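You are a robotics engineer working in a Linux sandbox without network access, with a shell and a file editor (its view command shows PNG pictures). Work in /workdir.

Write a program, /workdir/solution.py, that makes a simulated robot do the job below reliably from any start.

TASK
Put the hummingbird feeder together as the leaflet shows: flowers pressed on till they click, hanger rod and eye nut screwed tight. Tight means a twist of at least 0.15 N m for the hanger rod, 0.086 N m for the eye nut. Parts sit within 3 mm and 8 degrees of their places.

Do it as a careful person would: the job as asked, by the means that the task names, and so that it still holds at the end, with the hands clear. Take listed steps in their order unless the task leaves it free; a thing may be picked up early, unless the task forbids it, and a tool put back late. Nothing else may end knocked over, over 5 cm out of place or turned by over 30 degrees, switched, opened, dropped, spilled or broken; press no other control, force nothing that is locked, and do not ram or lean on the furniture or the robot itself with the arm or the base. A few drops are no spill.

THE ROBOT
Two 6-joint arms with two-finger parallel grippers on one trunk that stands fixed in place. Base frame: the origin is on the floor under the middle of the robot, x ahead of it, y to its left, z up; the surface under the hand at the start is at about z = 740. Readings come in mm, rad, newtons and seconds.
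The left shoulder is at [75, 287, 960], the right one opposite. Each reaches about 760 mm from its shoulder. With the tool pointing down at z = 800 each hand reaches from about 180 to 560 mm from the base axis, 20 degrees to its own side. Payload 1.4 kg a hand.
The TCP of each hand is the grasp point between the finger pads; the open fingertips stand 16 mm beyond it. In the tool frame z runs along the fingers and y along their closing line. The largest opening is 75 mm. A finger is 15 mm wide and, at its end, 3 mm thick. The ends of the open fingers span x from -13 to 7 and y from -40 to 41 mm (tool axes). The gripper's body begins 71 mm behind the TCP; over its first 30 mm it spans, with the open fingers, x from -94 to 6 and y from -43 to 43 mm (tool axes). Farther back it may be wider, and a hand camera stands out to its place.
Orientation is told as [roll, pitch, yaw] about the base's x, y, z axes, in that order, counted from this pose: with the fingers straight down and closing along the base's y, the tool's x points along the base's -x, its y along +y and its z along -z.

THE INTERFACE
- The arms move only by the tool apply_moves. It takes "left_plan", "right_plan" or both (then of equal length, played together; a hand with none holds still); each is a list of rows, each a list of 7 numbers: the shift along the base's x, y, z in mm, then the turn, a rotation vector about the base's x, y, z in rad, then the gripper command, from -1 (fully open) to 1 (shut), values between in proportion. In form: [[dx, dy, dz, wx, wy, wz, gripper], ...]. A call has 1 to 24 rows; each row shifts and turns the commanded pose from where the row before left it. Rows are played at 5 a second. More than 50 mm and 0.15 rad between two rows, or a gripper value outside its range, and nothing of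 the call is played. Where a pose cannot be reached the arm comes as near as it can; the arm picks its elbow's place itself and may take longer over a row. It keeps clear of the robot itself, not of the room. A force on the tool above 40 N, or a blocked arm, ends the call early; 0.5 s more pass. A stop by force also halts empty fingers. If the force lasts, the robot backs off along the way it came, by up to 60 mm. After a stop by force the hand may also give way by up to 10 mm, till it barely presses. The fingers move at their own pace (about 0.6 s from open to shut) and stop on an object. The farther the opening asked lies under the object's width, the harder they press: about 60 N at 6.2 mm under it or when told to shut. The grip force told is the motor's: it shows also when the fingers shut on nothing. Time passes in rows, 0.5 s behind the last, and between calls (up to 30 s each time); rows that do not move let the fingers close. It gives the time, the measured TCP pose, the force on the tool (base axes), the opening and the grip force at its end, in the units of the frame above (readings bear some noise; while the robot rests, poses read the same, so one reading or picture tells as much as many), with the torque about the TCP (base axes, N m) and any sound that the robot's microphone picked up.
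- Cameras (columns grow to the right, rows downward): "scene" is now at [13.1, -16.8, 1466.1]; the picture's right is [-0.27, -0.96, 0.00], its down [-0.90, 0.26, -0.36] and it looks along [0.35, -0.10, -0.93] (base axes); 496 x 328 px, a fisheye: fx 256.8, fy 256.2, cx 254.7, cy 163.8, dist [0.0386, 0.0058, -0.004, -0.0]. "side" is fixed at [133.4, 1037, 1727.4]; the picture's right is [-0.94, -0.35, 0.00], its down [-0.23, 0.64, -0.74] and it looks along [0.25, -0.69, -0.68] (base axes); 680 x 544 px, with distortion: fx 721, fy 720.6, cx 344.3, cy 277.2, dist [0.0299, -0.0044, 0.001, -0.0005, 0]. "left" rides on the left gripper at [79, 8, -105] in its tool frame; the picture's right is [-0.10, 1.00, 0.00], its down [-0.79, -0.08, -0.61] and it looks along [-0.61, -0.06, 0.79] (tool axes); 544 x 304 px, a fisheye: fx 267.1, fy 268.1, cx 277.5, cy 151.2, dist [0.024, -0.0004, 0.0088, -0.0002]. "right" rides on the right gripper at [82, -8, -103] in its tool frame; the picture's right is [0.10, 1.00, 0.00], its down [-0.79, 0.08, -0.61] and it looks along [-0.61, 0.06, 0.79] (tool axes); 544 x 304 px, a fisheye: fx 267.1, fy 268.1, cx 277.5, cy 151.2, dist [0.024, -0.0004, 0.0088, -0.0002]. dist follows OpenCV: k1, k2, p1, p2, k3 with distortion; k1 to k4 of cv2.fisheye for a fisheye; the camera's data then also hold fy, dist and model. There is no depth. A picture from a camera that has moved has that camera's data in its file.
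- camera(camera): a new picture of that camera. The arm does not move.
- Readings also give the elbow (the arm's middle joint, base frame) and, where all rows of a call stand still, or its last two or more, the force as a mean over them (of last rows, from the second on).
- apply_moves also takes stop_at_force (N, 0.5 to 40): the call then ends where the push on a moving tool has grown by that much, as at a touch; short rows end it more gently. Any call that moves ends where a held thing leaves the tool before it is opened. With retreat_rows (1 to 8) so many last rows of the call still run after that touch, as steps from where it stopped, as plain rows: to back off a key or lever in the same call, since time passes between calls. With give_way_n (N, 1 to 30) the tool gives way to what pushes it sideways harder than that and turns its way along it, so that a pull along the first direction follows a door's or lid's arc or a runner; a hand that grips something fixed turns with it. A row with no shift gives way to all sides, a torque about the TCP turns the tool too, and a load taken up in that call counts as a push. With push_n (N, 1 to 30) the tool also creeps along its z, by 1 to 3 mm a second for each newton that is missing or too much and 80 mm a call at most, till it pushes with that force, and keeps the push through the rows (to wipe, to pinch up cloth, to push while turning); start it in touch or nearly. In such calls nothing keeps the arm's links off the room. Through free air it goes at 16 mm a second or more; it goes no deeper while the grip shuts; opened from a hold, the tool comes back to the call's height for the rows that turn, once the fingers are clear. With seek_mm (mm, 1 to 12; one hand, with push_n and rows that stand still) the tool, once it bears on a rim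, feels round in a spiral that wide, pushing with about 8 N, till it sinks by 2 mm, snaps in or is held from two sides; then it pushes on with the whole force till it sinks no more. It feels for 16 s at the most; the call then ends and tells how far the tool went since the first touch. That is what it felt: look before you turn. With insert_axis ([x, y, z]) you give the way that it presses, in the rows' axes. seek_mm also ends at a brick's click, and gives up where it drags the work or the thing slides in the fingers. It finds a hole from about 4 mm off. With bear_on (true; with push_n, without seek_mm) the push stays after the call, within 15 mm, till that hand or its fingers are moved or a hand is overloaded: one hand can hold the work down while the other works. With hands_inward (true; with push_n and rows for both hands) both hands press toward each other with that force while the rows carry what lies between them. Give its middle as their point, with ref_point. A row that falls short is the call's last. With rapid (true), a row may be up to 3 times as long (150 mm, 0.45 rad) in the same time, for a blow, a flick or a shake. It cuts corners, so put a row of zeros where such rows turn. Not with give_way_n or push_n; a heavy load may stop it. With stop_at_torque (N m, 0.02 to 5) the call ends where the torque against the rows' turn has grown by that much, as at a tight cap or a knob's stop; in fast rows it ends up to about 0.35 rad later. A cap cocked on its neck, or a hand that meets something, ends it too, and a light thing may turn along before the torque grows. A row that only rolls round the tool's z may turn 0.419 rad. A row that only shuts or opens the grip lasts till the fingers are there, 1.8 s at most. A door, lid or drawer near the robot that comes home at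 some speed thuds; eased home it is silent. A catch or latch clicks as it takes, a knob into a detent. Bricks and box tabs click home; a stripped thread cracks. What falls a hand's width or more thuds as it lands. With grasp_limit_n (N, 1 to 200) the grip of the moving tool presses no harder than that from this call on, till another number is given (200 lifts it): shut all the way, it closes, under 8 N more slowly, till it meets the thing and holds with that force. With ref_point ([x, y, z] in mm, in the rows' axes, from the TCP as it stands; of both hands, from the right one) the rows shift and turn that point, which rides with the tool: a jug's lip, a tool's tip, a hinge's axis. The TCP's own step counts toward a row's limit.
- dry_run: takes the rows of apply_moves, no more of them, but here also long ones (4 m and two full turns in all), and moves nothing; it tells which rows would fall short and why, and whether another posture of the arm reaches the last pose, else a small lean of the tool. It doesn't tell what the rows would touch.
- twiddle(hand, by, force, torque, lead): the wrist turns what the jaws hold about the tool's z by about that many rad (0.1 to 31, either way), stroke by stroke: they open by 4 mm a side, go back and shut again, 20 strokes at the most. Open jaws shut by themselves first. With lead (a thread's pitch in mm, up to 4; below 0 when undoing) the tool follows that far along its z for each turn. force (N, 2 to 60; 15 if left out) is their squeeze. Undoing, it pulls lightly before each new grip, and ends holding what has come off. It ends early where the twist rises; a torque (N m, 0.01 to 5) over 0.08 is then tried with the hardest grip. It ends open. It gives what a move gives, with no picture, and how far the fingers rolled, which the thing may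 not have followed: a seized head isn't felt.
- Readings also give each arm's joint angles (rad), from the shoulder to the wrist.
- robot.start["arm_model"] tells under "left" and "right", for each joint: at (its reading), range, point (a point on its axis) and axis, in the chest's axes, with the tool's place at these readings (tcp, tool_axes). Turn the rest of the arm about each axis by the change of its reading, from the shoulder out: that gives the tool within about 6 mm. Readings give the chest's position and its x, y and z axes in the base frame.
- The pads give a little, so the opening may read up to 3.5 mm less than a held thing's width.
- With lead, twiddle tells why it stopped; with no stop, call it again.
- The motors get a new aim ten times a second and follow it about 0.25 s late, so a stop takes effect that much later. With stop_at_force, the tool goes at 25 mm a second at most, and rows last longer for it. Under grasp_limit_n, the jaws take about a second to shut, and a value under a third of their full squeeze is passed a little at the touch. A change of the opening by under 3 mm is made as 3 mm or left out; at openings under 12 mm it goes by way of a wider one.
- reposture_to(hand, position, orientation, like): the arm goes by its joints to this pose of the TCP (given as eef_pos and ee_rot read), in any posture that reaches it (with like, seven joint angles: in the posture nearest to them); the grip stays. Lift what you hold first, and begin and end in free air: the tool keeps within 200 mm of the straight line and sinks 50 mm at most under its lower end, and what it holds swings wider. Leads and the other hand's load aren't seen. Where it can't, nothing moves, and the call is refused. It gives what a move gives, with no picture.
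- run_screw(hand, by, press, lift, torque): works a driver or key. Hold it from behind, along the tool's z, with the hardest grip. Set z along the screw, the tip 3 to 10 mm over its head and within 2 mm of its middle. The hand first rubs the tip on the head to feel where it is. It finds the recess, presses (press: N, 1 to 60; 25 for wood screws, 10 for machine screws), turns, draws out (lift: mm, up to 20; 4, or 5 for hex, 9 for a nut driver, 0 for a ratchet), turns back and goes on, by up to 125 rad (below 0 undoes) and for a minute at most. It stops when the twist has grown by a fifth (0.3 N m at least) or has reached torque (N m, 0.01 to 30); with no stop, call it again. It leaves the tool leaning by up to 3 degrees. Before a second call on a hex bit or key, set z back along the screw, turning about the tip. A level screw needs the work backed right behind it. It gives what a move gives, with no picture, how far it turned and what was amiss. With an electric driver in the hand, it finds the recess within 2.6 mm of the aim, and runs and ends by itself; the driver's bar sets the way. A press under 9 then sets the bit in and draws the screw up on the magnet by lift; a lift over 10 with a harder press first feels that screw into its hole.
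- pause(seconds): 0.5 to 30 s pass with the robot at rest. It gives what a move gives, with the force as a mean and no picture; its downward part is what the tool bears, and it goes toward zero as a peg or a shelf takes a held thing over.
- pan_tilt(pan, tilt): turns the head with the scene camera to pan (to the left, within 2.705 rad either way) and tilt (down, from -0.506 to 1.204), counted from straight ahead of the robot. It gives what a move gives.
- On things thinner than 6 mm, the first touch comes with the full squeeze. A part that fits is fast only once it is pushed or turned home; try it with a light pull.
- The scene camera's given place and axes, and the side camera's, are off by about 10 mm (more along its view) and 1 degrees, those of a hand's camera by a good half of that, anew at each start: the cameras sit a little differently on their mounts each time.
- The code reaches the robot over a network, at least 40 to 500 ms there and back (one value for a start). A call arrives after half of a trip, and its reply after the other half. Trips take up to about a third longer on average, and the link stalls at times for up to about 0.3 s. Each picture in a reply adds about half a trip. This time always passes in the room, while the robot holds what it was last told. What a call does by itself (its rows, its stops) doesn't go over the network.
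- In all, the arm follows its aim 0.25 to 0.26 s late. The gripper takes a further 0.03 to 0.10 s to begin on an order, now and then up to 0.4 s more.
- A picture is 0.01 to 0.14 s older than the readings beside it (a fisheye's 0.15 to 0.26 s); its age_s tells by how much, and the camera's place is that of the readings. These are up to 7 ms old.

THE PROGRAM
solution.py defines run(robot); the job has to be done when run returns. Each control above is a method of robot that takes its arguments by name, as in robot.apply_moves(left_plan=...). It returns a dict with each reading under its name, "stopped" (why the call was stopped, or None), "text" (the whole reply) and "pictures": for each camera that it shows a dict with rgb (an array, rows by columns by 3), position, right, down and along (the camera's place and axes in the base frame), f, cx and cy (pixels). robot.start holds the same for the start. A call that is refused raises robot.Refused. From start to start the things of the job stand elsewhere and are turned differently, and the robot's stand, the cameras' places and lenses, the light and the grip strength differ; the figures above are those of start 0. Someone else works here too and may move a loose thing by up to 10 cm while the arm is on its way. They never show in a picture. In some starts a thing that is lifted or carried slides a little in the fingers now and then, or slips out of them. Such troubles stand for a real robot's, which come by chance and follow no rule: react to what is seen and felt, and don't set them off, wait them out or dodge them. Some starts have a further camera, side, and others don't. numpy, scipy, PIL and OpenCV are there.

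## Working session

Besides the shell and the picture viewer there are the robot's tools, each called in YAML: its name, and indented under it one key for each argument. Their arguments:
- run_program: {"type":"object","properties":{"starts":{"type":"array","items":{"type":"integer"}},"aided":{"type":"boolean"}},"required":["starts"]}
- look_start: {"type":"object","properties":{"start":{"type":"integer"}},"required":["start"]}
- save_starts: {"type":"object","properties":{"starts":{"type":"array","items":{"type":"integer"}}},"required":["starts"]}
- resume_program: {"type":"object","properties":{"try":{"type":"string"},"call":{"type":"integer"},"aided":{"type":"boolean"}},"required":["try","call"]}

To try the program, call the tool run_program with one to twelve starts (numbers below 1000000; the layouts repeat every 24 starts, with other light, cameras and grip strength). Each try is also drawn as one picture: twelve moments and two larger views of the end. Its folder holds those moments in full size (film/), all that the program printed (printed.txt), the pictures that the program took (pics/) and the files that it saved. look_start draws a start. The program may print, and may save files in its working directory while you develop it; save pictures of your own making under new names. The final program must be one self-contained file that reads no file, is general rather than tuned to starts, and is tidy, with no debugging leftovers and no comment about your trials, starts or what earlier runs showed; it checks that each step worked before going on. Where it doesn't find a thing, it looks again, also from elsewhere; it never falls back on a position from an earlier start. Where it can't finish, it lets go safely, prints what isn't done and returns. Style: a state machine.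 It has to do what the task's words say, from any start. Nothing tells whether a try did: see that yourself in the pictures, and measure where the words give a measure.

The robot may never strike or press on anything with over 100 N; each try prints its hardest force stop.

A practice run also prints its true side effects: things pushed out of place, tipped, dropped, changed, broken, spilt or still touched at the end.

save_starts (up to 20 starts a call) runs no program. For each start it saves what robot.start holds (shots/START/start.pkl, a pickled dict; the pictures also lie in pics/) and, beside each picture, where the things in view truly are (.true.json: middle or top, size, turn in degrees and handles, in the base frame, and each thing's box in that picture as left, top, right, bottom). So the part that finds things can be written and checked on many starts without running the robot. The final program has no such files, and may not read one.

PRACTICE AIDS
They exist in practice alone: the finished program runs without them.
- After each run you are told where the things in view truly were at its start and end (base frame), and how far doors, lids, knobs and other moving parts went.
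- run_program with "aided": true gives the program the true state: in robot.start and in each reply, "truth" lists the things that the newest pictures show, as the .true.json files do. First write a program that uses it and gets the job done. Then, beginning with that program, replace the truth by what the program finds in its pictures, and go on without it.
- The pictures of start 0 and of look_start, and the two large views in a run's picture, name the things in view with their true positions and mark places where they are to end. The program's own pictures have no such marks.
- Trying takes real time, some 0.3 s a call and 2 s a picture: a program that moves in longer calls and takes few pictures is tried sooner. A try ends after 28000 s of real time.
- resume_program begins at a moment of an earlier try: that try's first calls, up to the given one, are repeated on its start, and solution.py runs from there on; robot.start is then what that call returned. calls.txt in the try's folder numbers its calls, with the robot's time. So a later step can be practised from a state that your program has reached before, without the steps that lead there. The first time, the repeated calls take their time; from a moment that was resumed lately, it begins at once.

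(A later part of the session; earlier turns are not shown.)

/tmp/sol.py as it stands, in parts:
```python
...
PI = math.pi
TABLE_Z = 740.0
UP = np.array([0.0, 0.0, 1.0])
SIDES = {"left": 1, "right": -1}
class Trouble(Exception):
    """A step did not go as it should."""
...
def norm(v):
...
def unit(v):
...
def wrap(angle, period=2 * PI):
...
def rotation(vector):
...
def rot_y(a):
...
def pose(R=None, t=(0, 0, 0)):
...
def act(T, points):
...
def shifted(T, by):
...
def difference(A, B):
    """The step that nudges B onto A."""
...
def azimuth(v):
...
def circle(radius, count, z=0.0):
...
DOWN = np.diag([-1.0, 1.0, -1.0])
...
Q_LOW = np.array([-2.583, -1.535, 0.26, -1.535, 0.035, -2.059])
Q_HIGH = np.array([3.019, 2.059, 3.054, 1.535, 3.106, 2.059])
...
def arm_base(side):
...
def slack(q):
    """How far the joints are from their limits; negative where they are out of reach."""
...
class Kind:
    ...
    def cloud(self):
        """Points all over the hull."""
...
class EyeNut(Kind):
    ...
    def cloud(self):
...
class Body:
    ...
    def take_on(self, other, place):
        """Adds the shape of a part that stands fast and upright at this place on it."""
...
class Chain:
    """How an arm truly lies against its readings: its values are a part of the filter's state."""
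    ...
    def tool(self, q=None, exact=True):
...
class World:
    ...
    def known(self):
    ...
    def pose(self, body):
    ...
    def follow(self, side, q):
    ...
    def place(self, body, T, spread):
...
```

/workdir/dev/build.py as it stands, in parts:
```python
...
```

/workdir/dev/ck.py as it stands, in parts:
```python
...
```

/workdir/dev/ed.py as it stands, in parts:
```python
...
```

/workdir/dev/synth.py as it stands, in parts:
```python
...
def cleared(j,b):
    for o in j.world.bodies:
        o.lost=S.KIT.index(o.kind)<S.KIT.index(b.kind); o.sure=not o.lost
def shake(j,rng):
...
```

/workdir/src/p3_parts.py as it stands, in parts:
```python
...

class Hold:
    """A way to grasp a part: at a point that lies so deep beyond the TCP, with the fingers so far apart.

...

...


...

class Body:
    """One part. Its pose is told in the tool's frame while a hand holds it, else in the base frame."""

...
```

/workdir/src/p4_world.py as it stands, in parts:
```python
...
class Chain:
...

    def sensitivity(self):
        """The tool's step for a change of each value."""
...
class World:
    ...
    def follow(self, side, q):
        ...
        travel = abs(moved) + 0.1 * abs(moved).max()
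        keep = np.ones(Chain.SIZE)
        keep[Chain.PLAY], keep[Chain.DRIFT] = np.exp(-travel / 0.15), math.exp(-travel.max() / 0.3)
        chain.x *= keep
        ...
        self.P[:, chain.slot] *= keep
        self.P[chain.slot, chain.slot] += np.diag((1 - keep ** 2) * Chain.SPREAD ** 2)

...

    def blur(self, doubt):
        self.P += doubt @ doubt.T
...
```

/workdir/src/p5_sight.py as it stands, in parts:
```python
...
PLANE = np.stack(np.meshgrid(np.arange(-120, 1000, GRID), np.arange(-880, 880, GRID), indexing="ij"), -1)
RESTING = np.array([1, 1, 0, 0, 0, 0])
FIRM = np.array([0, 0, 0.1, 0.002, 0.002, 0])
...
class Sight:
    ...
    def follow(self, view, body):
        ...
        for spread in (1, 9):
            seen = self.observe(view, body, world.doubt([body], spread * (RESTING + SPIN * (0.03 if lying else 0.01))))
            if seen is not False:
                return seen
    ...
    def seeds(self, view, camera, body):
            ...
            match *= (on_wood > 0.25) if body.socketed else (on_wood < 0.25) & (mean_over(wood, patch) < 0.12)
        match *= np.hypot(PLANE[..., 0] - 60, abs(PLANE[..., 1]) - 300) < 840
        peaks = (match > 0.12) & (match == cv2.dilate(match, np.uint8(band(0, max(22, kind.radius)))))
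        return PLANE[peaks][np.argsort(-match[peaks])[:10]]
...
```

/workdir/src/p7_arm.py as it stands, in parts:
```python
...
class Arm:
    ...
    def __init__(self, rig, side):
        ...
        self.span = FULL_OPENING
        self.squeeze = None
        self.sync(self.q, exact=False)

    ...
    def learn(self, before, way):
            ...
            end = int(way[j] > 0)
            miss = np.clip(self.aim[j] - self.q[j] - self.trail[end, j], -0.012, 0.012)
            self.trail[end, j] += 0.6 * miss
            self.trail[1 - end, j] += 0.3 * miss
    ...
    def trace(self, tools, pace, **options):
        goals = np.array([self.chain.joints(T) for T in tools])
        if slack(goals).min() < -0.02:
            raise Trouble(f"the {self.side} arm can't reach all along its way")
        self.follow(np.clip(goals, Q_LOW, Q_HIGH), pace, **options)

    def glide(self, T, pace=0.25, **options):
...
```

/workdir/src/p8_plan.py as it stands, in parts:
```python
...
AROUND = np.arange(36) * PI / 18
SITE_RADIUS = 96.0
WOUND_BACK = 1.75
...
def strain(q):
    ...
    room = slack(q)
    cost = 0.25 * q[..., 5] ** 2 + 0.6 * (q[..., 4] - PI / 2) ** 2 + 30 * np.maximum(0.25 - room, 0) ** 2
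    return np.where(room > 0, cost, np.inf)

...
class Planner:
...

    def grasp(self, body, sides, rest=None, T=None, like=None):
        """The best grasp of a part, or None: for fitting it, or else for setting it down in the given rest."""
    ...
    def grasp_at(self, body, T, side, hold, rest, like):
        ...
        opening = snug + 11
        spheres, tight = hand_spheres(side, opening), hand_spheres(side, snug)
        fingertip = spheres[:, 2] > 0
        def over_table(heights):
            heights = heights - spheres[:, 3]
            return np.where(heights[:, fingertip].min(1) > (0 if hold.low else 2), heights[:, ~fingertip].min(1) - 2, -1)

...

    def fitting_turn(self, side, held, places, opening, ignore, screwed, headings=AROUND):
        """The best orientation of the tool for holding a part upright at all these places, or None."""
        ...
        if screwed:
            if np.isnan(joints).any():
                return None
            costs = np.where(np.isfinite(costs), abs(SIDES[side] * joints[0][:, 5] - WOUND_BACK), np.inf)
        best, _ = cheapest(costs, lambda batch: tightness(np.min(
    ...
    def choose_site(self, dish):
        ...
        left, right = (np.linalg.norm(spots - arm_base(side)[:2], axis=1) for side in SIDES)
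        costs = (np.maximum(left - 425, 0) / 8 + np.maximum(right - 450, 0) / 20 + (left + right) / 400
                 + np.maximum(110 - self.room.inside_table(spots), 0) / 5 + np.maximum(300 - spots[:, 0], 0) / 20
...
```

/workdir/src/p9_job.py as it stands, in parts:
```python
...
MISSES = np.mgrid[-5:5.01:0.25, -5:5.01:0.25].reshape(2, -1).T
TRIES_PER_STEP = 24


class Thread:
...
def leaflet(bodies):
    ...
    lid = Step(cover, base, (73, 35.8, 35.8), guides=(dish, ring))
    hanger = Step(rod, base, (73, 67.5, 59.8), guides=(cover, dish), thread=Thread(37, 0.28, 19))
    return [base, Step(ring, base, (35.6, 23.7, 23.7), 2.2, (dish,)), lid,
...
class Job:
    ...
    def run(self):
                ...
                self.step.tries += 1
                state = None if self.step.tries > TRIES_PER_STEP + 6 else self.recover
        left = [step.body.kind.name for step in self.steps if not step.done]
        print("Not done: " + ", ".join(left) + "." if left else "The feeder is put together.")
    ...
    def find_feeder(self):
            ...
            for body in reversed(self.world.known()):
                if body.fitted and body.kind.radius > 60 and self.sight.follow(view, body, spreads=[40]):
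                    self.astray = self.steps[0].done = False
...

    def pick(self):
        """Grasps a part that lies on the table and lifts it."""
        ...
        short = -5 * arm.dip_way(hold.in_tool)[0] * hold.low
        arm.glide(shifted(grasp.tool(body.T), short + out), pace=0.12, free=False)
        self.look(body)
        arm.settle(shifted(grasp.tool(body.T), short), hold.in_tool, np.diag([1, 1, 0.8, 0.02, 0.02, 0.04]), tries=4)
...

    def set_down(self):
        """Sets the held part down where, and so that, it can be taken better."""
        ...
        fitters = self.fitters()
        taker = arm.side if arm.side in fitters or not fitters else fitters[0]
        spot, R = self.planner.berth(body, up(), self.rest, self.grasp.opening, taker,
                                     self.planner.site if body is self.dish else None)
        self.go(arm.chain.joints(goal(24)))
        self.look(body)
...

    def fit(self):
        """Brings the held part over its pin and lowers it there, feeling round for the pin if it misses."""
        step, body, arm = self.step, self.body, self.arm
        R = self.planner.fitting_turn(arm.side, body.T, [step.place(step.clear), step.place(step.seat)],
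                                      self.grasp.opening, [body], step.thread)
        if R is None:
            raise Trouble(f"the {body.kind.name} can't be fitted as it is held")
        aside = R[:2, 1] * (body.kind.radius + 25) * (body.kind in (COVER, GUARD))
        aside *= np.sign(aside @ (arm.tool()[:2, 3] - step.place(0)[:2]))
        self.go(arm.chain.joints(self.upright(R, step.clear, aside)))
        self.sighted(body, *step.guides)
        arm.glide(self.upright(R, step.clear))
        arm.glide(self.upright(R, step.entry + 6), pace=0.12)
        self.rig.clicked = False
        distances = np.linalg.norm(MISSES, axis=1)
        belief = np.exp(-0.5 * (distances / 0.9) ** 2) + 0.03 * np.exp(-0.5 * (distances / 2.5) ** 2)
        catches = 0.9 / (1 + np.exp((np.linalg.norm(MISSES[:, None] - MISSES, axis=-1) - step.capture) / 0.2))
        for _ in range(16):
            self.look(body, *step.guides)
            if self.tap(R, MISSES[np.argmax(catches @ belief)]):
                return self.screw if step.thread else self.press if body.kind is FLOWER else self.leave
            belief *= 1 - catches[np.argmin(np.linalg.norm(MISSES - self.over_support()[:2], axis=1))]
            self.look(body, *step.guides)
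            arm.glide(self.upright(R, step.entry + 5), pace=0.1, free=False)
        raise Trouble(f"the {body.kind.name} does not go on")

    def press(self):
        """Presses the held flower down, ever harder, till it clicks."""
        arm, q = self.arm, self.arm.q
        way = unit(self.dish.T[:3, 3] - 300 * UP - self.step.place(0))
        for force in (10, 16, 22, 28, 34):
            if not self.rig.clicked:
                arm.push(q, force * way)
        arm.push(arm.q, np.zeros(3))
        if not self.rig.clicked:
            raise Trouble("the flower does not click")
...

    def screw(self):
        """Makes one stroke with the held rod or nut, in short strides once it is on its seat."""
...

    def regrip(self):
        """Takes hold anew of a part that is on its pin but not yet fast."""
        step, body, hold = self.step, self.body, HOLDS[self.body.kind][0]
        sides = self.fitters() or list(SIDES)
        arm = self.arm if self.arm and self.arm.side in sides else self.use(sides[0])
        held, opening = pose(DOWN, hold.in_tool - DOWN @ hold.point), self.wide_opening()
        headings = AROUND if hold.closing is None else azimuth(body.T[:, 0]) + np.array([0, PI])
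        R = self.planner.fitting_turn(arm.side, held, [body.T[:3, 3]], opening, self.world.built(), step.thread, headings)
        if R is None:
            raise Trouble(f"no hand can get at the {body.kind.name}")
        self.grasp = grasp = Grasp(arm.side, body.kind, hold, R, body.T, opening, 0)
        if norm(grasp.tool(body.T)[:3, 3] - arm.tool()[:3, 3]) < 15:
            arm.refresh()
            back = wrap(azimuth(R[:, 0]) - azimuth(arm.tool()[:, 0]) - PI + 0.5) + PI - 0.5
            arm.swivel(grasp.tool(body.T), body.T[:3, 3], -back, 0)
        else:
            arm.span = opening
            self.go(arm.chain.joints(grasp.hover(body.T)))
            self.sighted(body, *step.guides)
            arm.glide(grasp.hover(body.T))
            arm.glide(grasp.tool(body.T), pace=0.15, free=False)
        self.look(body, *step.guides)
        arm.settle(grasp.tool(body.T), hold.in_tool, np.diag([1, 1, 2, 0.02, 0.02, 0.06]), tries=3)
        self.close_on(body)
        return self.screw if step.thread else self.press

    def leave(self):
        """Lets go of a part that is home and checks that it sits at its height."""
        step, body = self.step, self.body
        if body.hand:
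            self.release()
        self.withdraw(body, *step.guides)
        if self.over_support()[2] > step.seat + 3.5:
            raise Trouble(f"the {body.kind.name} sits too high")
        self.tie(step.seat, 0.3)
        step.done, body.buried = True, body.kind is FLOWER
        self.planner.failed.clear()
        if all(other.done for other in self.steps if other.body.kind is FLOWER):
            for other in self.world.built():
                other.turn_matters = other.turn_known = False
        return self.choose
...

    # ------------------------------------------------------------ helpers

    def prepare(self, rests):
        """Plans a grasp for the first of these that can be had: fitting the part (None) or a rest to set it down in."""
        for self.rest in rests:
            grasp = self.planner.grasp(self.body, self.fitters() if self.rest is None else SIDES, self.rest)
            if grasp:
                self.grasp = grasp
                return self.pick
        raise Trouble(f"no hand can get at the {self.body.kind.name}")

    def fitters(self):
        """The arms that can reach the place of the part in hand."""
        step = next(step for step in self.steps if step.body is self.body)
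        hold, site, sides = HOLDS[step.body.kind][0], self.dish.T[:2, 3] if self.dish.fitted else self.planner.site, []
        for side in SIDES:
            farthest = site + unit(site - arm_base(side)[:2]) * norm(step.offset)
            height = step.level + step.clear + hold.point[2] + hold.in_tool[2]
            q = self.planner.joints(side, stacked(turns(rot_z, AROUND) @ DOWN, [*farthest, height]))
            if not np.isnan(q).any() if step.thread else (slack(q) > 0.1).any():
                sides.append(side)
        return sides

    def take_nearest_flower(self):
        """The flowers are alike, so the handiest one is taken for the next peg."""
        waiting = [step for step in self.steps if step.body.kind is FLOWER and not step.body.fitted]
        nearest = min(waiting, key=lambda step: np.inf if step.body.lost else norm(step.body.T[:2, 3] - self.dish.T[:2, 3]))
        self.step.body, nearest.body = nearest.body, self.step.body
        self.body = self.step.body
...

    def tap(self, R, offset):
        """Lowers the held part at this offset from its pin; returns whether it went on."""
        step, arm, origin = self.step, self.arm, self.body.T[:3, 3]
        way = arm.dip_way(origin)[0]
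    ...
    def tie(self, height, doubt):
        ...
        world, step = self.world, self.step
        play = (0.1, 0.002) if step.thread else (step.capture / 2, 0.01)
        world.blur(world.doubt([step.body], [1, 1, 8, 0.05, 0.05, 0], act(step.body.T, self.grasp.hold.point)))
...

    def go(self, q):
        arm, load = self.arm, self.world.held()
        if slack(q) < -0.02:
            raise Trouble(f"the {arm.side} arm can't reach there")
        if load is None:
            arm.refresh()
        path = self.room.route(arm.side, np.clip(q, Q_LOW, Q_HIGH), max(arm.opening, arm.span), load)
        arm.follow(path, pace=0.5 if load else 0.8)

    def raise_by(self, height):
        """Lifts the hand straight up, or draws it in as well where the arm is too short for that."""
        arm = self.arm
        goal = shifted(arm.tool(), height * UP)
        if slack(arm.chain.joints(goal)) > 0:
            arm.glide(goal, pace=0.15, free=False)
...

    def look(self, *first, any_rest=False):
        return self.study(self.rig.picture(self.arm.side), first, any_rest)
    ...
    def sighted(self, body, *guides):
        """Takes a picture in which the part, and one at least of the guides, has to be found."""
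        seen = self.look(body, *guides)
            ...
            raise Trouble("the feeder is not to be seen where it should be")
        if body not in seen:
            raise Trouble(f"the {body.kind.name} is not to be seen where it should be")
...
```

```bash
cd /workdir && rm -f /tmp/m.png; ls shots/21/pics shots/18/pics; python dev/mont.py /tmp/m.png 2 1.5 0 shots/21/pics/000_scene.png shots/18/pics/000_scene.png; cat > /tmp/t6.py <<'EOF'
import sys,time; sys.path.insert(0,'/workdir/dev')
from synth import *
from sol import *
for s in (21,18):
    j=synth(s); print(s,' '.join(f'{short(b)}{b.T[:2,3].round()}' for b in j.world.known()),'block',j.room.block[:2,3],j.room.block[:2,0],'leaflet',j.room.leaflet[:2,3])
EOF
python /tmp/t6.py
```

```text
shots/18/pics:
000_left.json
000_left.png
000_left.true.json
000_right.json
000_right.png
000_right.true.json
000_scene.json
000_scene.png
000_scene.true.json
000_side.json
000_side.png
000_side.true.json

shots/21/pics:
000_left.json
000_left.png
000_left.true.json
000_right.json
000_right.png
000_right.true.json
000_scene.json
000_scene.png
000_scene.true.json
000_side.json
000_side.png
000_side.true.json
21 dish[470. 110.] ring[388. 344.] cove[246.  12.] flow1[ 762. -144.] flow2[352.  -6.] flow3[ 603. -199.] flow4[ 528. -249.] flow5[ 498. -144.] rod[638. 499.] guar[470. 558.] moat[ 402. -395.] nut[664. 307.] block [655.6 474.7] [ 0.6 -0.8] leaflet [784. 140.]
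18 dish[503.  57.] ring[414. 283.] cove[ 418. -119.] flow1[ 699. -391.] flow2[ 415. -284.] flow3[ 588. -128.] flow4[ 528. -280.] flow5[ 559. -362.] rod[697. 402.] guar[597. 529.] moat[ 773. -252.] nut[562. 263.] block [696. 372.] [-0. -1.] leaflet [648.  44.]
```

View /tmp/m.png

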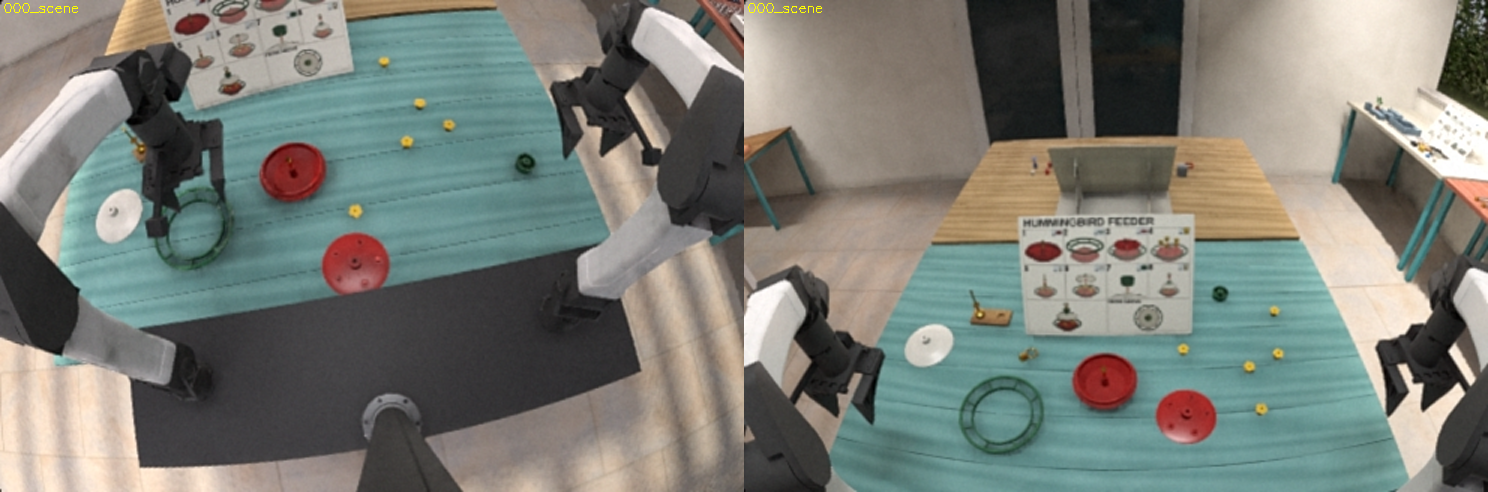

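```bash
cd /workdir && cat > /tmp/e1.py <<'EOF'
import sys; sys.path.insert(0,'/workdir/dev')
from ed import sub
s=open('/workdir/src/p3_parts.py').read()
a=s.index('class Hold:'); b=s.index('class Body:')
s=s[:a]+'''SHIFTING, TURNING, FITTING = range(3)
PAD_MIDDLE, PAD_END, PAD_TIP, PAD_CORNER = (0, 0), (1, 10.5), (-2, 14), (3.9, 12.7)


class Hold:
    """A way to grasp a part: a point of it lies at a place (x, z) on the pads, with the fingers so far apart.

    The grade is the most exacting use that it is good for. Without a closing direction the fingers may close any way
    across the part's axis; slant is how far they may be askew for shifting the part. A hold at the pads' corners lies
    so near the table that it is taken with the fingers resting there.
    """

    def __init__(self, grade, point, pad, width, closing=None, slant=0.0):
        self.grade, self.point, self.in_tool = grade, np.array(point, float), np.array([pad[0], 0.0, pad[1]])
        self.width, self.closing, self.slant, self.low = width, closing, slant, pad == PAD_CORNER


HOLDS = {
    DISH: [Hold(FITTING, 62 * UP, PAD_MIDDLE, 8)],
    RING: [Hold(FITTING, 92.35 * way + 15.4 * UP, (0.7, 7), 7.3, way) for way in circle(1, 16)[1::2]],
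    COVER: [Hold(FITTING, 16 * UP, (1, 10), 23.8), Hold(TURNING, 20 * UP, PAD_END, 23.8)],
    FLOWER: [Hold(FITTING, 17.5 * UP, (0.6, 6), 26), Hold(TURNING, 17.5 * UP, PAD_END, 26),
             Hold(TURNING, 4 * UP, PAD_END, 15.7), Hold(SHIFTING, 17.5 * UP, PAD_TIP, 26, slant=0.3)],
    ROD: [Hold(FITTING, 50.7 * UP, PAD_MIDDLE, 19.7), Hold(TURNING, 72 * UP, PAD_MIDDLE, 5.8),
          Hold(TURNING, 80 * UP, PAD_END, 5.8, slant=0.3)],
    GUARD: [Hold(FITTING, 27 * UP, (1, 10), 23.8), Hold(TURNING, 30 * UP, PAD_END, 23.8)],
    MOAT: [Hold(FITTING, 20 * UP, (0.3, 3), 45.6), Hold(TURNING, 19 * UP, PAD_END, 45.6),
           Hold(SHIFTING, 20 * UP, PAD_TIP, 45.6, slant=0.3)],
    NUT: [Hold(FITTING, 36 * UP, PAD_MIDDLE, 5.6, (0, 1, 0)), Hold(TURNING, 33 * UP, PAD_CORNER, 32.4, (1, 0, 0)),
          Hold(TURNING, 7 * UP, (1, 10), 20, (1, 0, 0), 0.3),
          *(Hold(SHIFTING, 33 * UP, PAD_CORNER, 32.4, rot_y(angle)[:, 0]) for angle in (-0.4, 0.4)),
          *(Hold(SHIFTING, [0, -2, 33] - 9 * way, PAD_CORNER, 50, way, 0.1)
            for way in (rot_y(angle)[:, 2] for angle in (-0.45, 0, 0.45)))]}


'''+s[b:]
open('/workdir/src/p3_parts.py','w').write(s)

sub('p8','''    cost = 0.25 * q[..., 5] ** 2 + 0.6 * (q[..., 4] - PI / 2) ** 2 + 30 * np.maximum(0.25 - room, 0) ** 2
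''','''    cost = (0.25 * q[..., 5] ** 2 + 0.6 * (q[..., 4] - PI / 2) ** 2 + 6 * np.maximum(0.8 - q[..., 2], 0) ** 2
            + 30 * np.maximum(0.25 - room, 0) ** 2)
''')
s=open('/workdir/src/p8_plan.py').read()
a=s.index('    def grasp(self, body'); b=s.index('        spheres, tight = hand_spheres')
s=s[:a]+'''    def grasp(self, body, sides, rest=None, like=None):
        """The best grasp of a part, or None: for fitting it, or else for setting it down in the given rest."""
        use = FITTING if rest is None else SHIFTING if rest == body.rest else TURNING
        grasps = [self.grasp_at(body, side, hold, use, rest, like) for side in sides for hold in HOLDS[body.kind]
                  if hold.grade >= use and norm(body.T[:3, 3] - arm_base(side)) < 800 + body.kind.radius]
        return min(filter(None, grasps), key=lambda grasp: grasp.cost, default=None)

    def grasp_at(self, body, side, hold, use, rest, like):
        kind, T = body.kind, body.T
        askew = np.unique(np.linspace(-1, 1, 5) * hold.slant * (use == SHIFTING))
        if hold.closing is None and abs(T[2, 2]) > 0.5:
            closings, slants, rolls = azimuth(T[:3, 3] - arm_base(side)) + AROUND, np.zeros(1), askew
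        else:
            way = np.cross(T[:3, 2], UP) if hold.closing is None else T[:3, :3] @ hold.closing
            if abs(way[2]) > 0.3:
                return None
            closings, slants, rolls = azimuth(way) + np.array([0, PI]), askew, np.zeros(1)
        tilts = np.zeros(1) if use == FITTING else TILTS
        grid = np.stack(np.meshgrid(closings, slants, tilts, rolls, indexing="ij"), -1).reshape(-1, 4)
        R = (turns(rot_z, np.add.outer(closings, slants).ravel() - PI / 2)[:, None, None]
             @ turns(rot_y, -tilts)[:, None] @ turns(rot_z, rolls) @ DOWN).reshape(-1, 3, 3)
        tools = stacked(R, act(T, hold.point) - R @ hold.in_tool)
        above = stacked(R, tools[:, :3, 3] + 45 * way_out(R))
        costs = (np.maximum(strain(self.joints(side, tools)), strain(self.joints(side, above)))
                 + 4 * abs(grid[:, 1]) + 3 * grid[:, 2] ** 2 + 12 * abs(grid[:, 3]) + (1.0, 0.4, 0)[hold.grade])
        if like is not None:
            costs += np.minimum(1.5, 3 * np.linalg.norm(R - like.R, axis=(1, 2))) + (hold is not like.hold)
        for failed in self.failed:
            if failed.hold is hold and failed.side == side:
                costs += 1.5 * np.exp(-((R - failed.R) ** 2).sum((1, 2)) / 0.2)
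        snug = hold.width + 3 + 16 * askew.max()
        opening = snug + 11
'''+s[b:]
s=s.replace('''SITE_RADIUS = 96.0''','''TILTS = np.r_[np.arange(-20, 16) * 0.05, np.arange(32, 47) * 0.025]
SITE_RADIUS = 96.0''')
s=s.replace('''            return np.where(heights[:, fingertip].min(1) > (0 if hold.low else 2), heights[:, ~fingertip].min(1) - 2, -1)''',
'''            return np.where(heights[:, fingertip].min(1) > (0 if hold.low else 2), heights[:, ~fingertip].min(1), -1)''')
s=s.replace('''    def fitting_turn(''','''    def viewpoint(self, side, body):
        """A pose of the tool from which the hand's camera has a near view of a part."""
        R = (turns(rot_z, AROUND)[:, None] @ turns(rot_y, (0, -0.3, -0.6, -0.9)) @ DOWN).reshape(-1, 3, 3)
        tools = stacked(R, body.T[:3, 3] + 90 * UP + R @ [50, 0, -50])
        best, _ = cheapest(strain(self.joints(side, tools)),
                           lambda batch: tightness(self.room.clearance(side, tools[batch], FULL_OPENING) - 10))
        return None if best is None else tools[best]

    def fitting_turn(''')
s=s.replace('np.maximum(left - 425, 0) / 8','np.maximum(left - 395, 0) / 10')
s=s.replace('''            if np.isnan(joints).any():
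                return None
''','')
open('/workdir/src/p8_plan.py','w').write(s)

sub('p4','''    def sensitivity(self):''','''    def reach(self, T):
        """The readings for this pose or, where the arm is too short for it, for the tool leaning outward a little."""
        across = unit(np.cross(T[:3, 3] - arm_base(self.side), UP))
        for angle in np.arange(0, 0.5, 0.01):
            q = self.joints(pose(rotation(angle * across) @ T[:3, :3], T[:3, 3]))
            if slack(q) > -0.015:
                return q
        raise Trouble(f"the {self.side} arm can't reach there")

    def drift(self):
        """How far the hand may be off its reckoned place; the most when the arm is stretched."""
        return self.SPREAD[self.DRIFT] + 25 * max(0, 0.85 - self.q[2]) ** 2

    def sensitivity(self):''')
sub('p4','''        keep = np.ones(Chain.SIZE)
''','''        keep, spread = np.ones(Chain.SIZE), np.r_[Chain.SPREAD[:Chain.DRIFT.start], chain.drift()]
''')
sub('p4','''np.diag((1 - keep ** 2) * Chain.SPREAD ** 2)''','''np.diag((1 - keep ** 2) * spread ** 2)''')
sub('p4','''    def blur(self, doubt):''','''    def hand_doubt(self, name):
        """The change of the state if the hand that bears this camera is off its reckoned place."""
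        G = np.zeros((len(self.P), 3))
        if name in SIDES:
            G[self.chains[name].slot][Chain.DRIFT] = np.diag(self.chains[name].drift() / 2)
        return G

    def blur(self, doubt):''')
sub('p5','''            seen = self.observe(view, body, world.doubt([body], spread * (RESTING + SPIN * (0.03 if lying else 0.01))))
''','''            pushed = world.doubt([body], spread * (RESTING + SPIN * (0.03 if lying else 0.01)))
            seen = self.observe(view, body, np.hstack([pushed, world.hand_doubt(view.name)]))
''')
sub('p5','''        match *= np.hypot(PLANE[..., 0] - 60, abs(PLANE[..., 1]) - 300) < 840
''','''        match *= WITHIN_REACH
''')
sub('p5','''RESTING = np''','''WITHIN_REACH = ((np.hypot(PLANE[..., 0] - 60, abs(PLANE[..., 1]) - 300) < 840)
                & ((PLANE[..., 0] > 195) | (abs(PLANE[..., 1]) > 460)))
RESTING = np''')
sub('p7','''            miss = np.clip(self.aim[j] - self.q[j] - self.trail[end, j], -0.012, 0.012)
''','''            miss = self.aim[j] - self.q[j] - self.trail[end, j]
            miss = np.clip(miss, -0.012, 0.012) * (abs(miss) < 0.03)
''')
sub('p7','''        goals = np.array([self.chain.joints(T) for T in tools])
        if slack(goals).min() < -0.02:
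            raise Trouble(f"the {self.side} arm can't reach all along its way")
        self.follow(np.clip(goals, Q_LOW, Q_HIGH), pace, **options)
''','''        self.follow([self.chain.reach(T) for T in tools], pace, **options)
''')
sub('p7','''        self.squeeze = None
''','')
EOF
python /tmp/e1.py && sed -i 's/o.lost=S.KIT.index(o.kind)<S.KIT.index(b.kind); o.sure/o.lost=S.KIT.index(o.kind)<=S.KIT.index(b.kind) and o is not b; o.sure/' dev/synth.py && python /tmp/t3.py
```

```text
1 nut 0.0s [l h2 0.40 0.00 c1.0] | [l h2 0.45 0.00 c1.0] | [l h2 0.45 0.00 c1.1] | [l h2 0.50 0.00 c1.2] | [l h2 0.50 0.00 c1.2]
1 moat 0.1s l h0 0.80 0.00 c1.9 | l h0 0.80 0.00 c2.0 | l h0 0.83 0.00 c2.1 | l h0 0.85 0.00 c2.2 | l h0 0.88 0.00 c2.4
9 nut 0.0s [l h6 0.92 0.00 c4.7] | [l h7 0.92 0.00 c4.9] | [l h7 0.92 0.00 c5.3] | [l h7 0.95 0.00 c5.8] | [None]
11 nut 0.0s [l h5 0.90 0.00 c4.0] | [l h5 0.92 0.00 c4.4] | [l h5 0.95 0.00 c5.5] | [None] | [None]
16 nut 0.0s [l h6 0.90 0.00 c3.6] | [l h6 0.90 0.00 c3.8] | [l h6 0.92 0.00 c4.3] | [l h6 0.95 0.00 c5.3] | [l h6 0.95 0.00 c6.7]
23 nut 0.0s l h1 0.92 0.00 c3.3 | l h1 0.92 0.00 c3.3 | l h1 0.92 0.00 c3.4 | l h1 0.92 0.00 c3.4 | l h1 0.92 0.00 c3.4
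18 moat 0.0s r h2 0.98 0.00 c4.3 | r h2 0.98 0.00 c5.1 | r h2 1.00 0.00 c6.4 | r h2 1.03 0.00 c9.0 | None
21 flow1 0.0s r h3 0.98 0.00 c5.3 | r h3 1.00 0.00 c6.7 | r h3 1.03 -0.25 c10.3 | None | None
19 rod 0.0s r h2 1.10 0.00 c4.1 | r h2 1.12 0.00 c4.4 | r h2 1.15 0.00 c4.6 | r h2 1.15 0.00 c4.9 | None
10 rod 0.0s l h0 1.05 0.00 c3.5 | l h0 1.07 0.00 c3.7 | l h0 1.10 0.00 c3.9 | l h2 1.10 0.00 c4.1 | l h2 1.12 0.00 c4.3
```

```bash
cd /workdir && cat > /tmp/e2.py <<'EOF'
import sys; sys.path.insert(0,'/workdir/dev')
from ed import sub
sub('p8','np.arange(32, 47)','np.arange(32, 51)')
def block(a,b,new):
    f='/workdir/src/p9_job.py'; s=open(f).read(); i=s.index(a); k=s.index(b,i+1); open(f,'w').write(s[:i]+new+s[k:])
sub('p9','guides=(cover, dish), thread','guides=(cover,), thread')
sub('p9','''                state = None if self.step.tries > TRIES_PER_STEP + 6 else self.recover
''','''                if self.step.tries < TRIES_PER_STEP + 6:
                    state = self.recover
                else:
                    state = self.let_go if self.world.held() else None
''')
sub('p9','self.sight.follow(view, body, spreads=[40])','self.sight.follow_feeder(view, body, 40)')
block('    def pick(self):','    def set_down(self):','''    def inspect(self):
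        """Takes a near look at a part that has only been seen from afar."""
        body = self.body
        arm = self.use(min(SIDES, key=lambda side: norm(body.T[:3, 3] - arm_base(side))))
        tool, arm.span = self.planner.viewpoint(arm.side, body), FULL_OPENING
        if tool is not None:
            self.go_to(tool)
            self.look(body)
        if not body.sure:
            self.sight.give_up(body)
        return self.choose

    def pick(self):
        """Grasps a part that lies on the table and lifts it."""
        body, arm = self.body, self.use(self.grasp.side)
        for _ in range(4):
            arm.span = self.grasp.opening
            self.go_to(self.grasp.hover(body.T))
            self.sighted(body)
            grasp = self.planner.grasp(body, [arm.side], self.rest, like=self.grasp)
            if grasp is None:
                return self.choose
            self.grasp = grasp
            off = difference(grasp.hover(body.T), arm.tool())
            if norm(off[:3]) < 14 and norm(off[3:]) < 0.12 and arm.span == grasp.opening:
                break
        else:
            raise Trouble(f"the {body.kind.name} is not where it seems")
        self.approach(body)
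        hold = grasp.hold
        short = -5 * arm.dip_way(hold.in_tool)[0] * hold.low
        arm.glide(shifted(grasp.tool(body.T), short + way_out(grasp.R)), pace=0.12, free=False)
        self.sighted(body)
        arm.settle(shifted(grasp.tool(body.T), short), hold.in_tool, np.diag([1, 1, 0.8, 0.02, 0.02, 0.04]), tries=4)
        if hold.low:
            arm.dip(hold.in_tool, 11)
        self.close_on(body)
        self.up = arm.tool()[2, :3]
        self.raise_by(28)
        self.sighted(body)
        return self.fit if self.rest is None else self.set_down

'''.replace('''free=False)
        self.sighted(body)''','''free=False)
        self.look(body)'''))
sub('p9','self.go(arm.chain.joints(goal(24)))','self.go_to(goal(24))')
sub('p9','taker = arm.side if arm.side in fitters or not fitters else fitters[0]','taker = arm.side if arm.side in fitters else fitters[0]')
block('    def fit(self):','    def screw(self):','''    def fit(self):
        """Brings the held part over its pin and lowers it there, feeling round for the pin if it misses."""
        step, body, arm = self.step, self.body, self.arm
        R = self.planner.fitting_turn(arm.side, body.T, [step.place(step.clear), step.place(step.seat)],
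                                      self.grasp.opening, [body], step.thread)
        if R is None:
            raise Trouble(f"the {body.kind.name} can't be fitted as it is held")
        aside = R[:2, 1] * (body.kind.radius + 25) * (body.kind in (COVER, GUARD))
        aside *= np.sign(aside @ (arm.tool()[:2, 3] - step.place(0)[:2]))
        self.rig.clicked = False
        for spread in (0.9, 1.8):
            self.go_to(self.upright(R, step.clear, aside))
            step.support.turn_known = False
            self.sighted(body, *step.guides)
            arm.glide(self.upright(R, step.clear))
            if self.feel_for_pin(R, spread):
                if step.thread:
                    step.thread.turned = 0.0
                return self.screw if step.thread else self.press if body.kind is FLOWER else self.leave
            arm.glide(self.upright(R, step.clear), pace=0.12, free=False)
        raise Trouble(f"the {body.kind.name} does not go on")

    def press(self):
        """Presses the held part down: gently, or if it is a flower ever harder till it clicks."""
        arm, q, snaps = self.arm, self.arm.q, self.body.kind is FLOWER
        way = unit(self.dish.T[:3, 3] - 300 * UP - self.step.place(0))
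        for force in (10, 16, 22, 28, 34) if snaps else (3,):
            if not self.rig.clicked:
                arm.push(q, force * way)
        arm.push(arm.q, np.zeros(3))
        if snaps and not self.rig.clicked:
            raise Trouble("the flower does not click")
        return self.leave

''')
block('    def regrip(self):','    # ------------------------------------------------------------ helpers','''    def regrip(self):
        """Takes hold anew of a part that is on its pin but not yet fast."""
        step, body, hold, sides = self.step, self.body, HOLDS[self.body.kind][0], self.fitters()
        arm = self.arm if self.arm and self.arm.side in sides else self.use(sides[0])
        opening = self.wide_opening()
        headings = AROUND if hold.closing is None else azimuth(body.T[:3, :3] @ hold.closing) + np.array([-PI, PI]) / 2
        R = self.planner.fitting_turn(arm.side, pose(DOWN, hold.in_tool), [act(body.T, hold.point)], opening,
                                      self.world.built(), step.thread, headings)
        if R is None:
            raise Trouble(f"no hand can get at the {body.kind.name}")
        self.grasp = grasp = Grasp(arm.side, body.kind, hold, R, body.T, opening, 0)
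        if norm(grasp.tool(body.T)[:3, 3] - arm.tool()[:3, 3]) < 15:
            arm.refresh()
            back = wrap(azimuth(R[:, 0]) - azimuth(arm.tool()[:, 0]) - PI + 0.5) + PI - 0.5
            arm.swivel(grasp.tool(body.T), body.T[:3, 3], -back, 0)
        else:
            arm.span = opening
            self.go_to(grasp.hover(body.T))
            self.sighted(body, *step.guides)
            self.approach(body, *step.guides)
            arm.glide(grasp.tool(body.T), pace=0.15, free=False)
        self.look(body, *step.guides)
        arm.settle(grasp.tool(body.T), hold.in_tool, np.diag([1, 1, 2, 0.02, 0.02, 0.06]), tries=3)
        self.close_on(body)
        return self.screw if step.thread else self.press

    def leave(self):
        """Lets go of a part that is home and checks that it sits at its height."""
        step, body = self.step, self.body
        if body.hand:
            self.release()
        self.withdraw(body, *step.guides)
        if self.over_support()[2] > step.seat + 3.5:
            raise Trouble(f"the {body.kind.name} sits too high")
        self.tie(step.seat, 0.3)
        step.done = True
        self.planner.failed.clear()
        if body.kind is FLOWER:
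            step.support.take_on(body, step.offset + step.seat * UP)
        if all(other.done for other in self.steps if other.body.kind is FLOWER):
            for other in self.world.built():
                other.turn_matters, other.turn_known, other.extras = False, False, []
        return self.choose

    def recover(self):
        """Brings the hand back to an empty, raised state after any trouble."""
        step, arm, body = self.step, self.arm, self.world.held()
        if self.planner is None:
            return self.survey
        if arm is None:
            return self.choose
        if self.grasp:
            self.planner.failed.append(self.grasp)
        if step.thread:
            step.thread.twists.clear()
        arm.push(arm.q, np.zeros(3))
        if body and arm.opening < self.grasp.hold.width - 4.5:
            self.release()
            body.lost, body.sure = not body.fitted, body.fitted
        elif body and not body.fitted:
            self.raise_by(max(10, 0 if self.rest is not None else step.clear - self.over_support()[2]))
            self.rest = body.rest
            return self.set_down
        elif body:
            self.release(wide=True)
        elif self.grasp and arm.span < self.grasp.opening:
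            if self.body.fitted and arm.opening < 1:
                self.body.lost, self.body.sure, self.body.fitted = True, False, False
            arm.set_fingers(self.grasp.opening)
        if arm.tool()[2, 3] < TABLE_Z + 230:
            self.raise_by(45)
        self.look(any_rest=True)
        return self.choose

    def let_go(self):
        """Lowers a part that can be brought nowhere till it bears on something, and leaves it there."""
        arm, body = self.arm, self.world.held()
        self.world.detach(body)
        count = int((act(body.T, body.kind.cloud())[:, 2].min() - TABLE_Z) / 15) + 2
        self.rig.call("apply_moves", **{arm.side + "_plan": [[0, 0, -15, 0, 0, 0, 1]] * min(count, 24)}, stop_at_force=10)
        arm.sync(arm.q, exact=False)
        arm.set_fingers(self.grasp.opening)
        self.raise_by(90)
        return self.finish

    def finish(self):
        """Takes the hands clear."""
        self.use(None)

''')
block('    def prepare(self, rests):','    def take_nearest_flower(self):','''    def prepare(self, rests):
        """Plans a grasp for fitting the part (None) or for setting it down in a rest; later ones mean more handling."""
        least = np.inf
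        for detour, rest in enumerate(rests):
            grasp = self.planner.grasp(self.body, self.fitters() if rest is None else SIDES, rest)
            if grasp and grasp.cost + self.step.tries * DETOUR * detour < least:
                self.grasp, self.rest, least = grasp, rest, grasp.cost
        if self.grasp:
            return self.pick
        if not self.body.sure:
            return self.inspect
        self.body.sure = False
        raise Trouble(f"no hand can get at the {self.body.kind.name}")

    def fitters(self):
        """The arms that have room to work at the place of the part in hand, or else the one that has the most."""
        step = next(step for step in self.steps if step.body is self.body)
        hold, site, room = HOLDS[step.body.kind][0], self.dish.T[:2, 3] if self.dish.fitted else self.planner.site, {}
        height = step.level + (step.entry if step.thread else step.clear) + hold.point[2] + hold.in_tool[2]
        for side in SIDES:
            out = unit(site - arm_base(side)[:2])
            R = turns(rot_z, [azimuth(out)] if step.thread else AROUND) @ DOWN
            room[side] = slack(self.planner.joints(side, stacked(R, [*(site + out * norm(step.offset)), height]))).max()
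        return [side for side in SIDES if room[side] > min(0.1, max(room.values()) - 0.04)]

''')
block('    def tap(self, R, offset):','        step, arm, origin','''    def approach(self, body, *guides):
        """Brings the open hand near its hold in stages, looking after each and making good a miss before going on."""
        arm, grasp, out = self.arm, self.grasp, way_out(self.grasp.R)
        arm.glide(grasp.hover(body.T))
        for _ in range(5):
            off = arm.tool()[:3, 3] - grasp.tool(body.T)[:3, 3]
            aligned = norm(off - (off @ out) * out) < 4.5
            if aligned and off @ out < 30:
                break
            arm.glide(shifted(grasp.tool(body.T), max(22, off @ out - 38 * aligned) * out))
            self.sighted(body, *guides)

    def feel_for_pin(self, R, spread):
        """Taps the held part down where its pin most likely is, given the misses so far; returns whether it went on."""
        step, distances = self.step, np.linalg.norm(MISSES, axis=1)
        belief = np.exp(-0.5 * (distances / spread) ** 2) + 0.03 * np.exp(-0.5 * (distances / 2.5) ** 2)
        catches = 0.9 / (1 + np.exp((np.linalg.norm(MISSES[:, None] - MISSES, axis=-1) - step.capture) / 0.2))
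        for attempt in range(8):
            self.arm.glide(self.upright(R, step.entry + 5.5), pace=0.11, free=attempt == 0)
            self.look(self.body, *step.guides)
            if self.tap(R, MISSES[np.argmax(catches @ belief)]):
                return True
            belief *= 1 - catches[np.argmin(np.linalg.norm(MISSES - self.over_support()[:2], axis=1))]
            self.look(self.body, *step.guides)
        return False

    def tap(self, R, offset):
        """Lowers the held part at this offset from its pin; returns whether it went on."""
''')
sub('p9','play = (0.1, 0.002) if step.thread else (step.capture / 2, 0.01)','play = (0.1, 0.002) if step.thread else (1.2 if step.body.kind is RING else 0.15, 0.01)')
block('    def go(self, q):','    def look(self','''    def go(self, q):
        arm, load = self.arm, self.world.held()
        if load is None:
            arm.refresh()
        path = self.room.route(arm.side, np.clip(q, Q_LOW, Q_HIGH), max(arm.opening, arm.span), load)
        arm.follow(path, pace=0.5 if load else 0.8)

    def go_to(self, tool):
        self.go(self.arm.chain.reach(tool))

    def raise_by(self, height):
        self.arm.glide(shifted(self.arm.tool(), height * UP), pace=0.15, free=False)

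''')
sub('p9','''        """Takes a picture in which the part, and one at least of the guides, has to be found."""''','''        """Takes a picture in which a loose or held part, and one at least of the guides, has to be found."""''')
sub('p9','        if body not in seen:','        if body not in seen and not body.fitted:')
sub('p9','TRIES_PER_STEP = 24\n','TRIES_PER_STEP = 24\nDETOUR = 1.5\n')
EOF
python /tmp/e2.py && grep -n "for_fitting\|spreads\|max(0.85\|opening = snug" src/*.py && sed -n 1,400p src/p2_vision.py | grep -n "def \|^class "
```

```text
src/p8_plan.py:140:        opening = snug + 11
15:def sample(image, uv):
23:class View:
26:    def __init__(self, picture, table_colour):
50:    def bend(self, angle):
54:    def project(self, points):
59:    def rays(self, uv):
66:    def shows(self, uv):
69:    def slopes(self, points, normals):
77:class Lathe:
83:    def __init__(self, profile, colour, T=None, flush=-1):
94:    def cast(self, eye, rays):
118:    def edges(self, eye, spacing):
142:def cast(solids, rays):
153:def placed(shape, T):
157:class Outline:
160:    def __init__(self, points, normals, inner, outer, trust):
165:    def only(self, keep):
168:    def colour_at(self, images, uv):
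176:def outline(view, shape, T, others, spacing):
205:def find_edges(view, line, uv, reach):
225:def edge_jacobian(view, line, T):
232:def align(view, line, T, covariance):
257:def overlap(view, shape, T, others, kind):
273:class Fit:
276:    def __init__(self, view, trace, T, covariance):
294:    def improve(self, view, now, prior, reach):
323:def nominal_mount(side):
329:def finger_outline(view, T, opening):
342:def hide_hand(view, T, opening):
```

```bash
cd /workdir && python dev/build.py trace.py && python -c "
import ast;ast.parse(open('solution.py').read())" && (python -m pyflakes solution.py 2>&1 | head); python /tmp/t3.py | head -3
```

```text
python3.13: No module named pyflakes
1 nut 0.1s [l h2 0.40 0.00 c1.0] | [l h2 0.45 0.00 c1.0] | [l h2 0.45 0.00 c1.1] | [l h2 0.50 0.00 c1.2] | [l h2 0.50 0.00 c1.2]
1 moat 0.1s l h0 0.80 0.00 c1.9 | l h0 0.80 0.00 c2.0 | l h0 0.83 0.00 c2.1 | l h0 0.85 0.00 c2.2 | l h0 0.88 0.00 c2.4
9 nut 0.0s [l h6 0.92 0.00 c4.7] | [l h7 0.92 0.00 c4.9] | [l h7 0.92 0.00 c5.3] | [l h7 0.95 0.00 c5.8] | [None]
```

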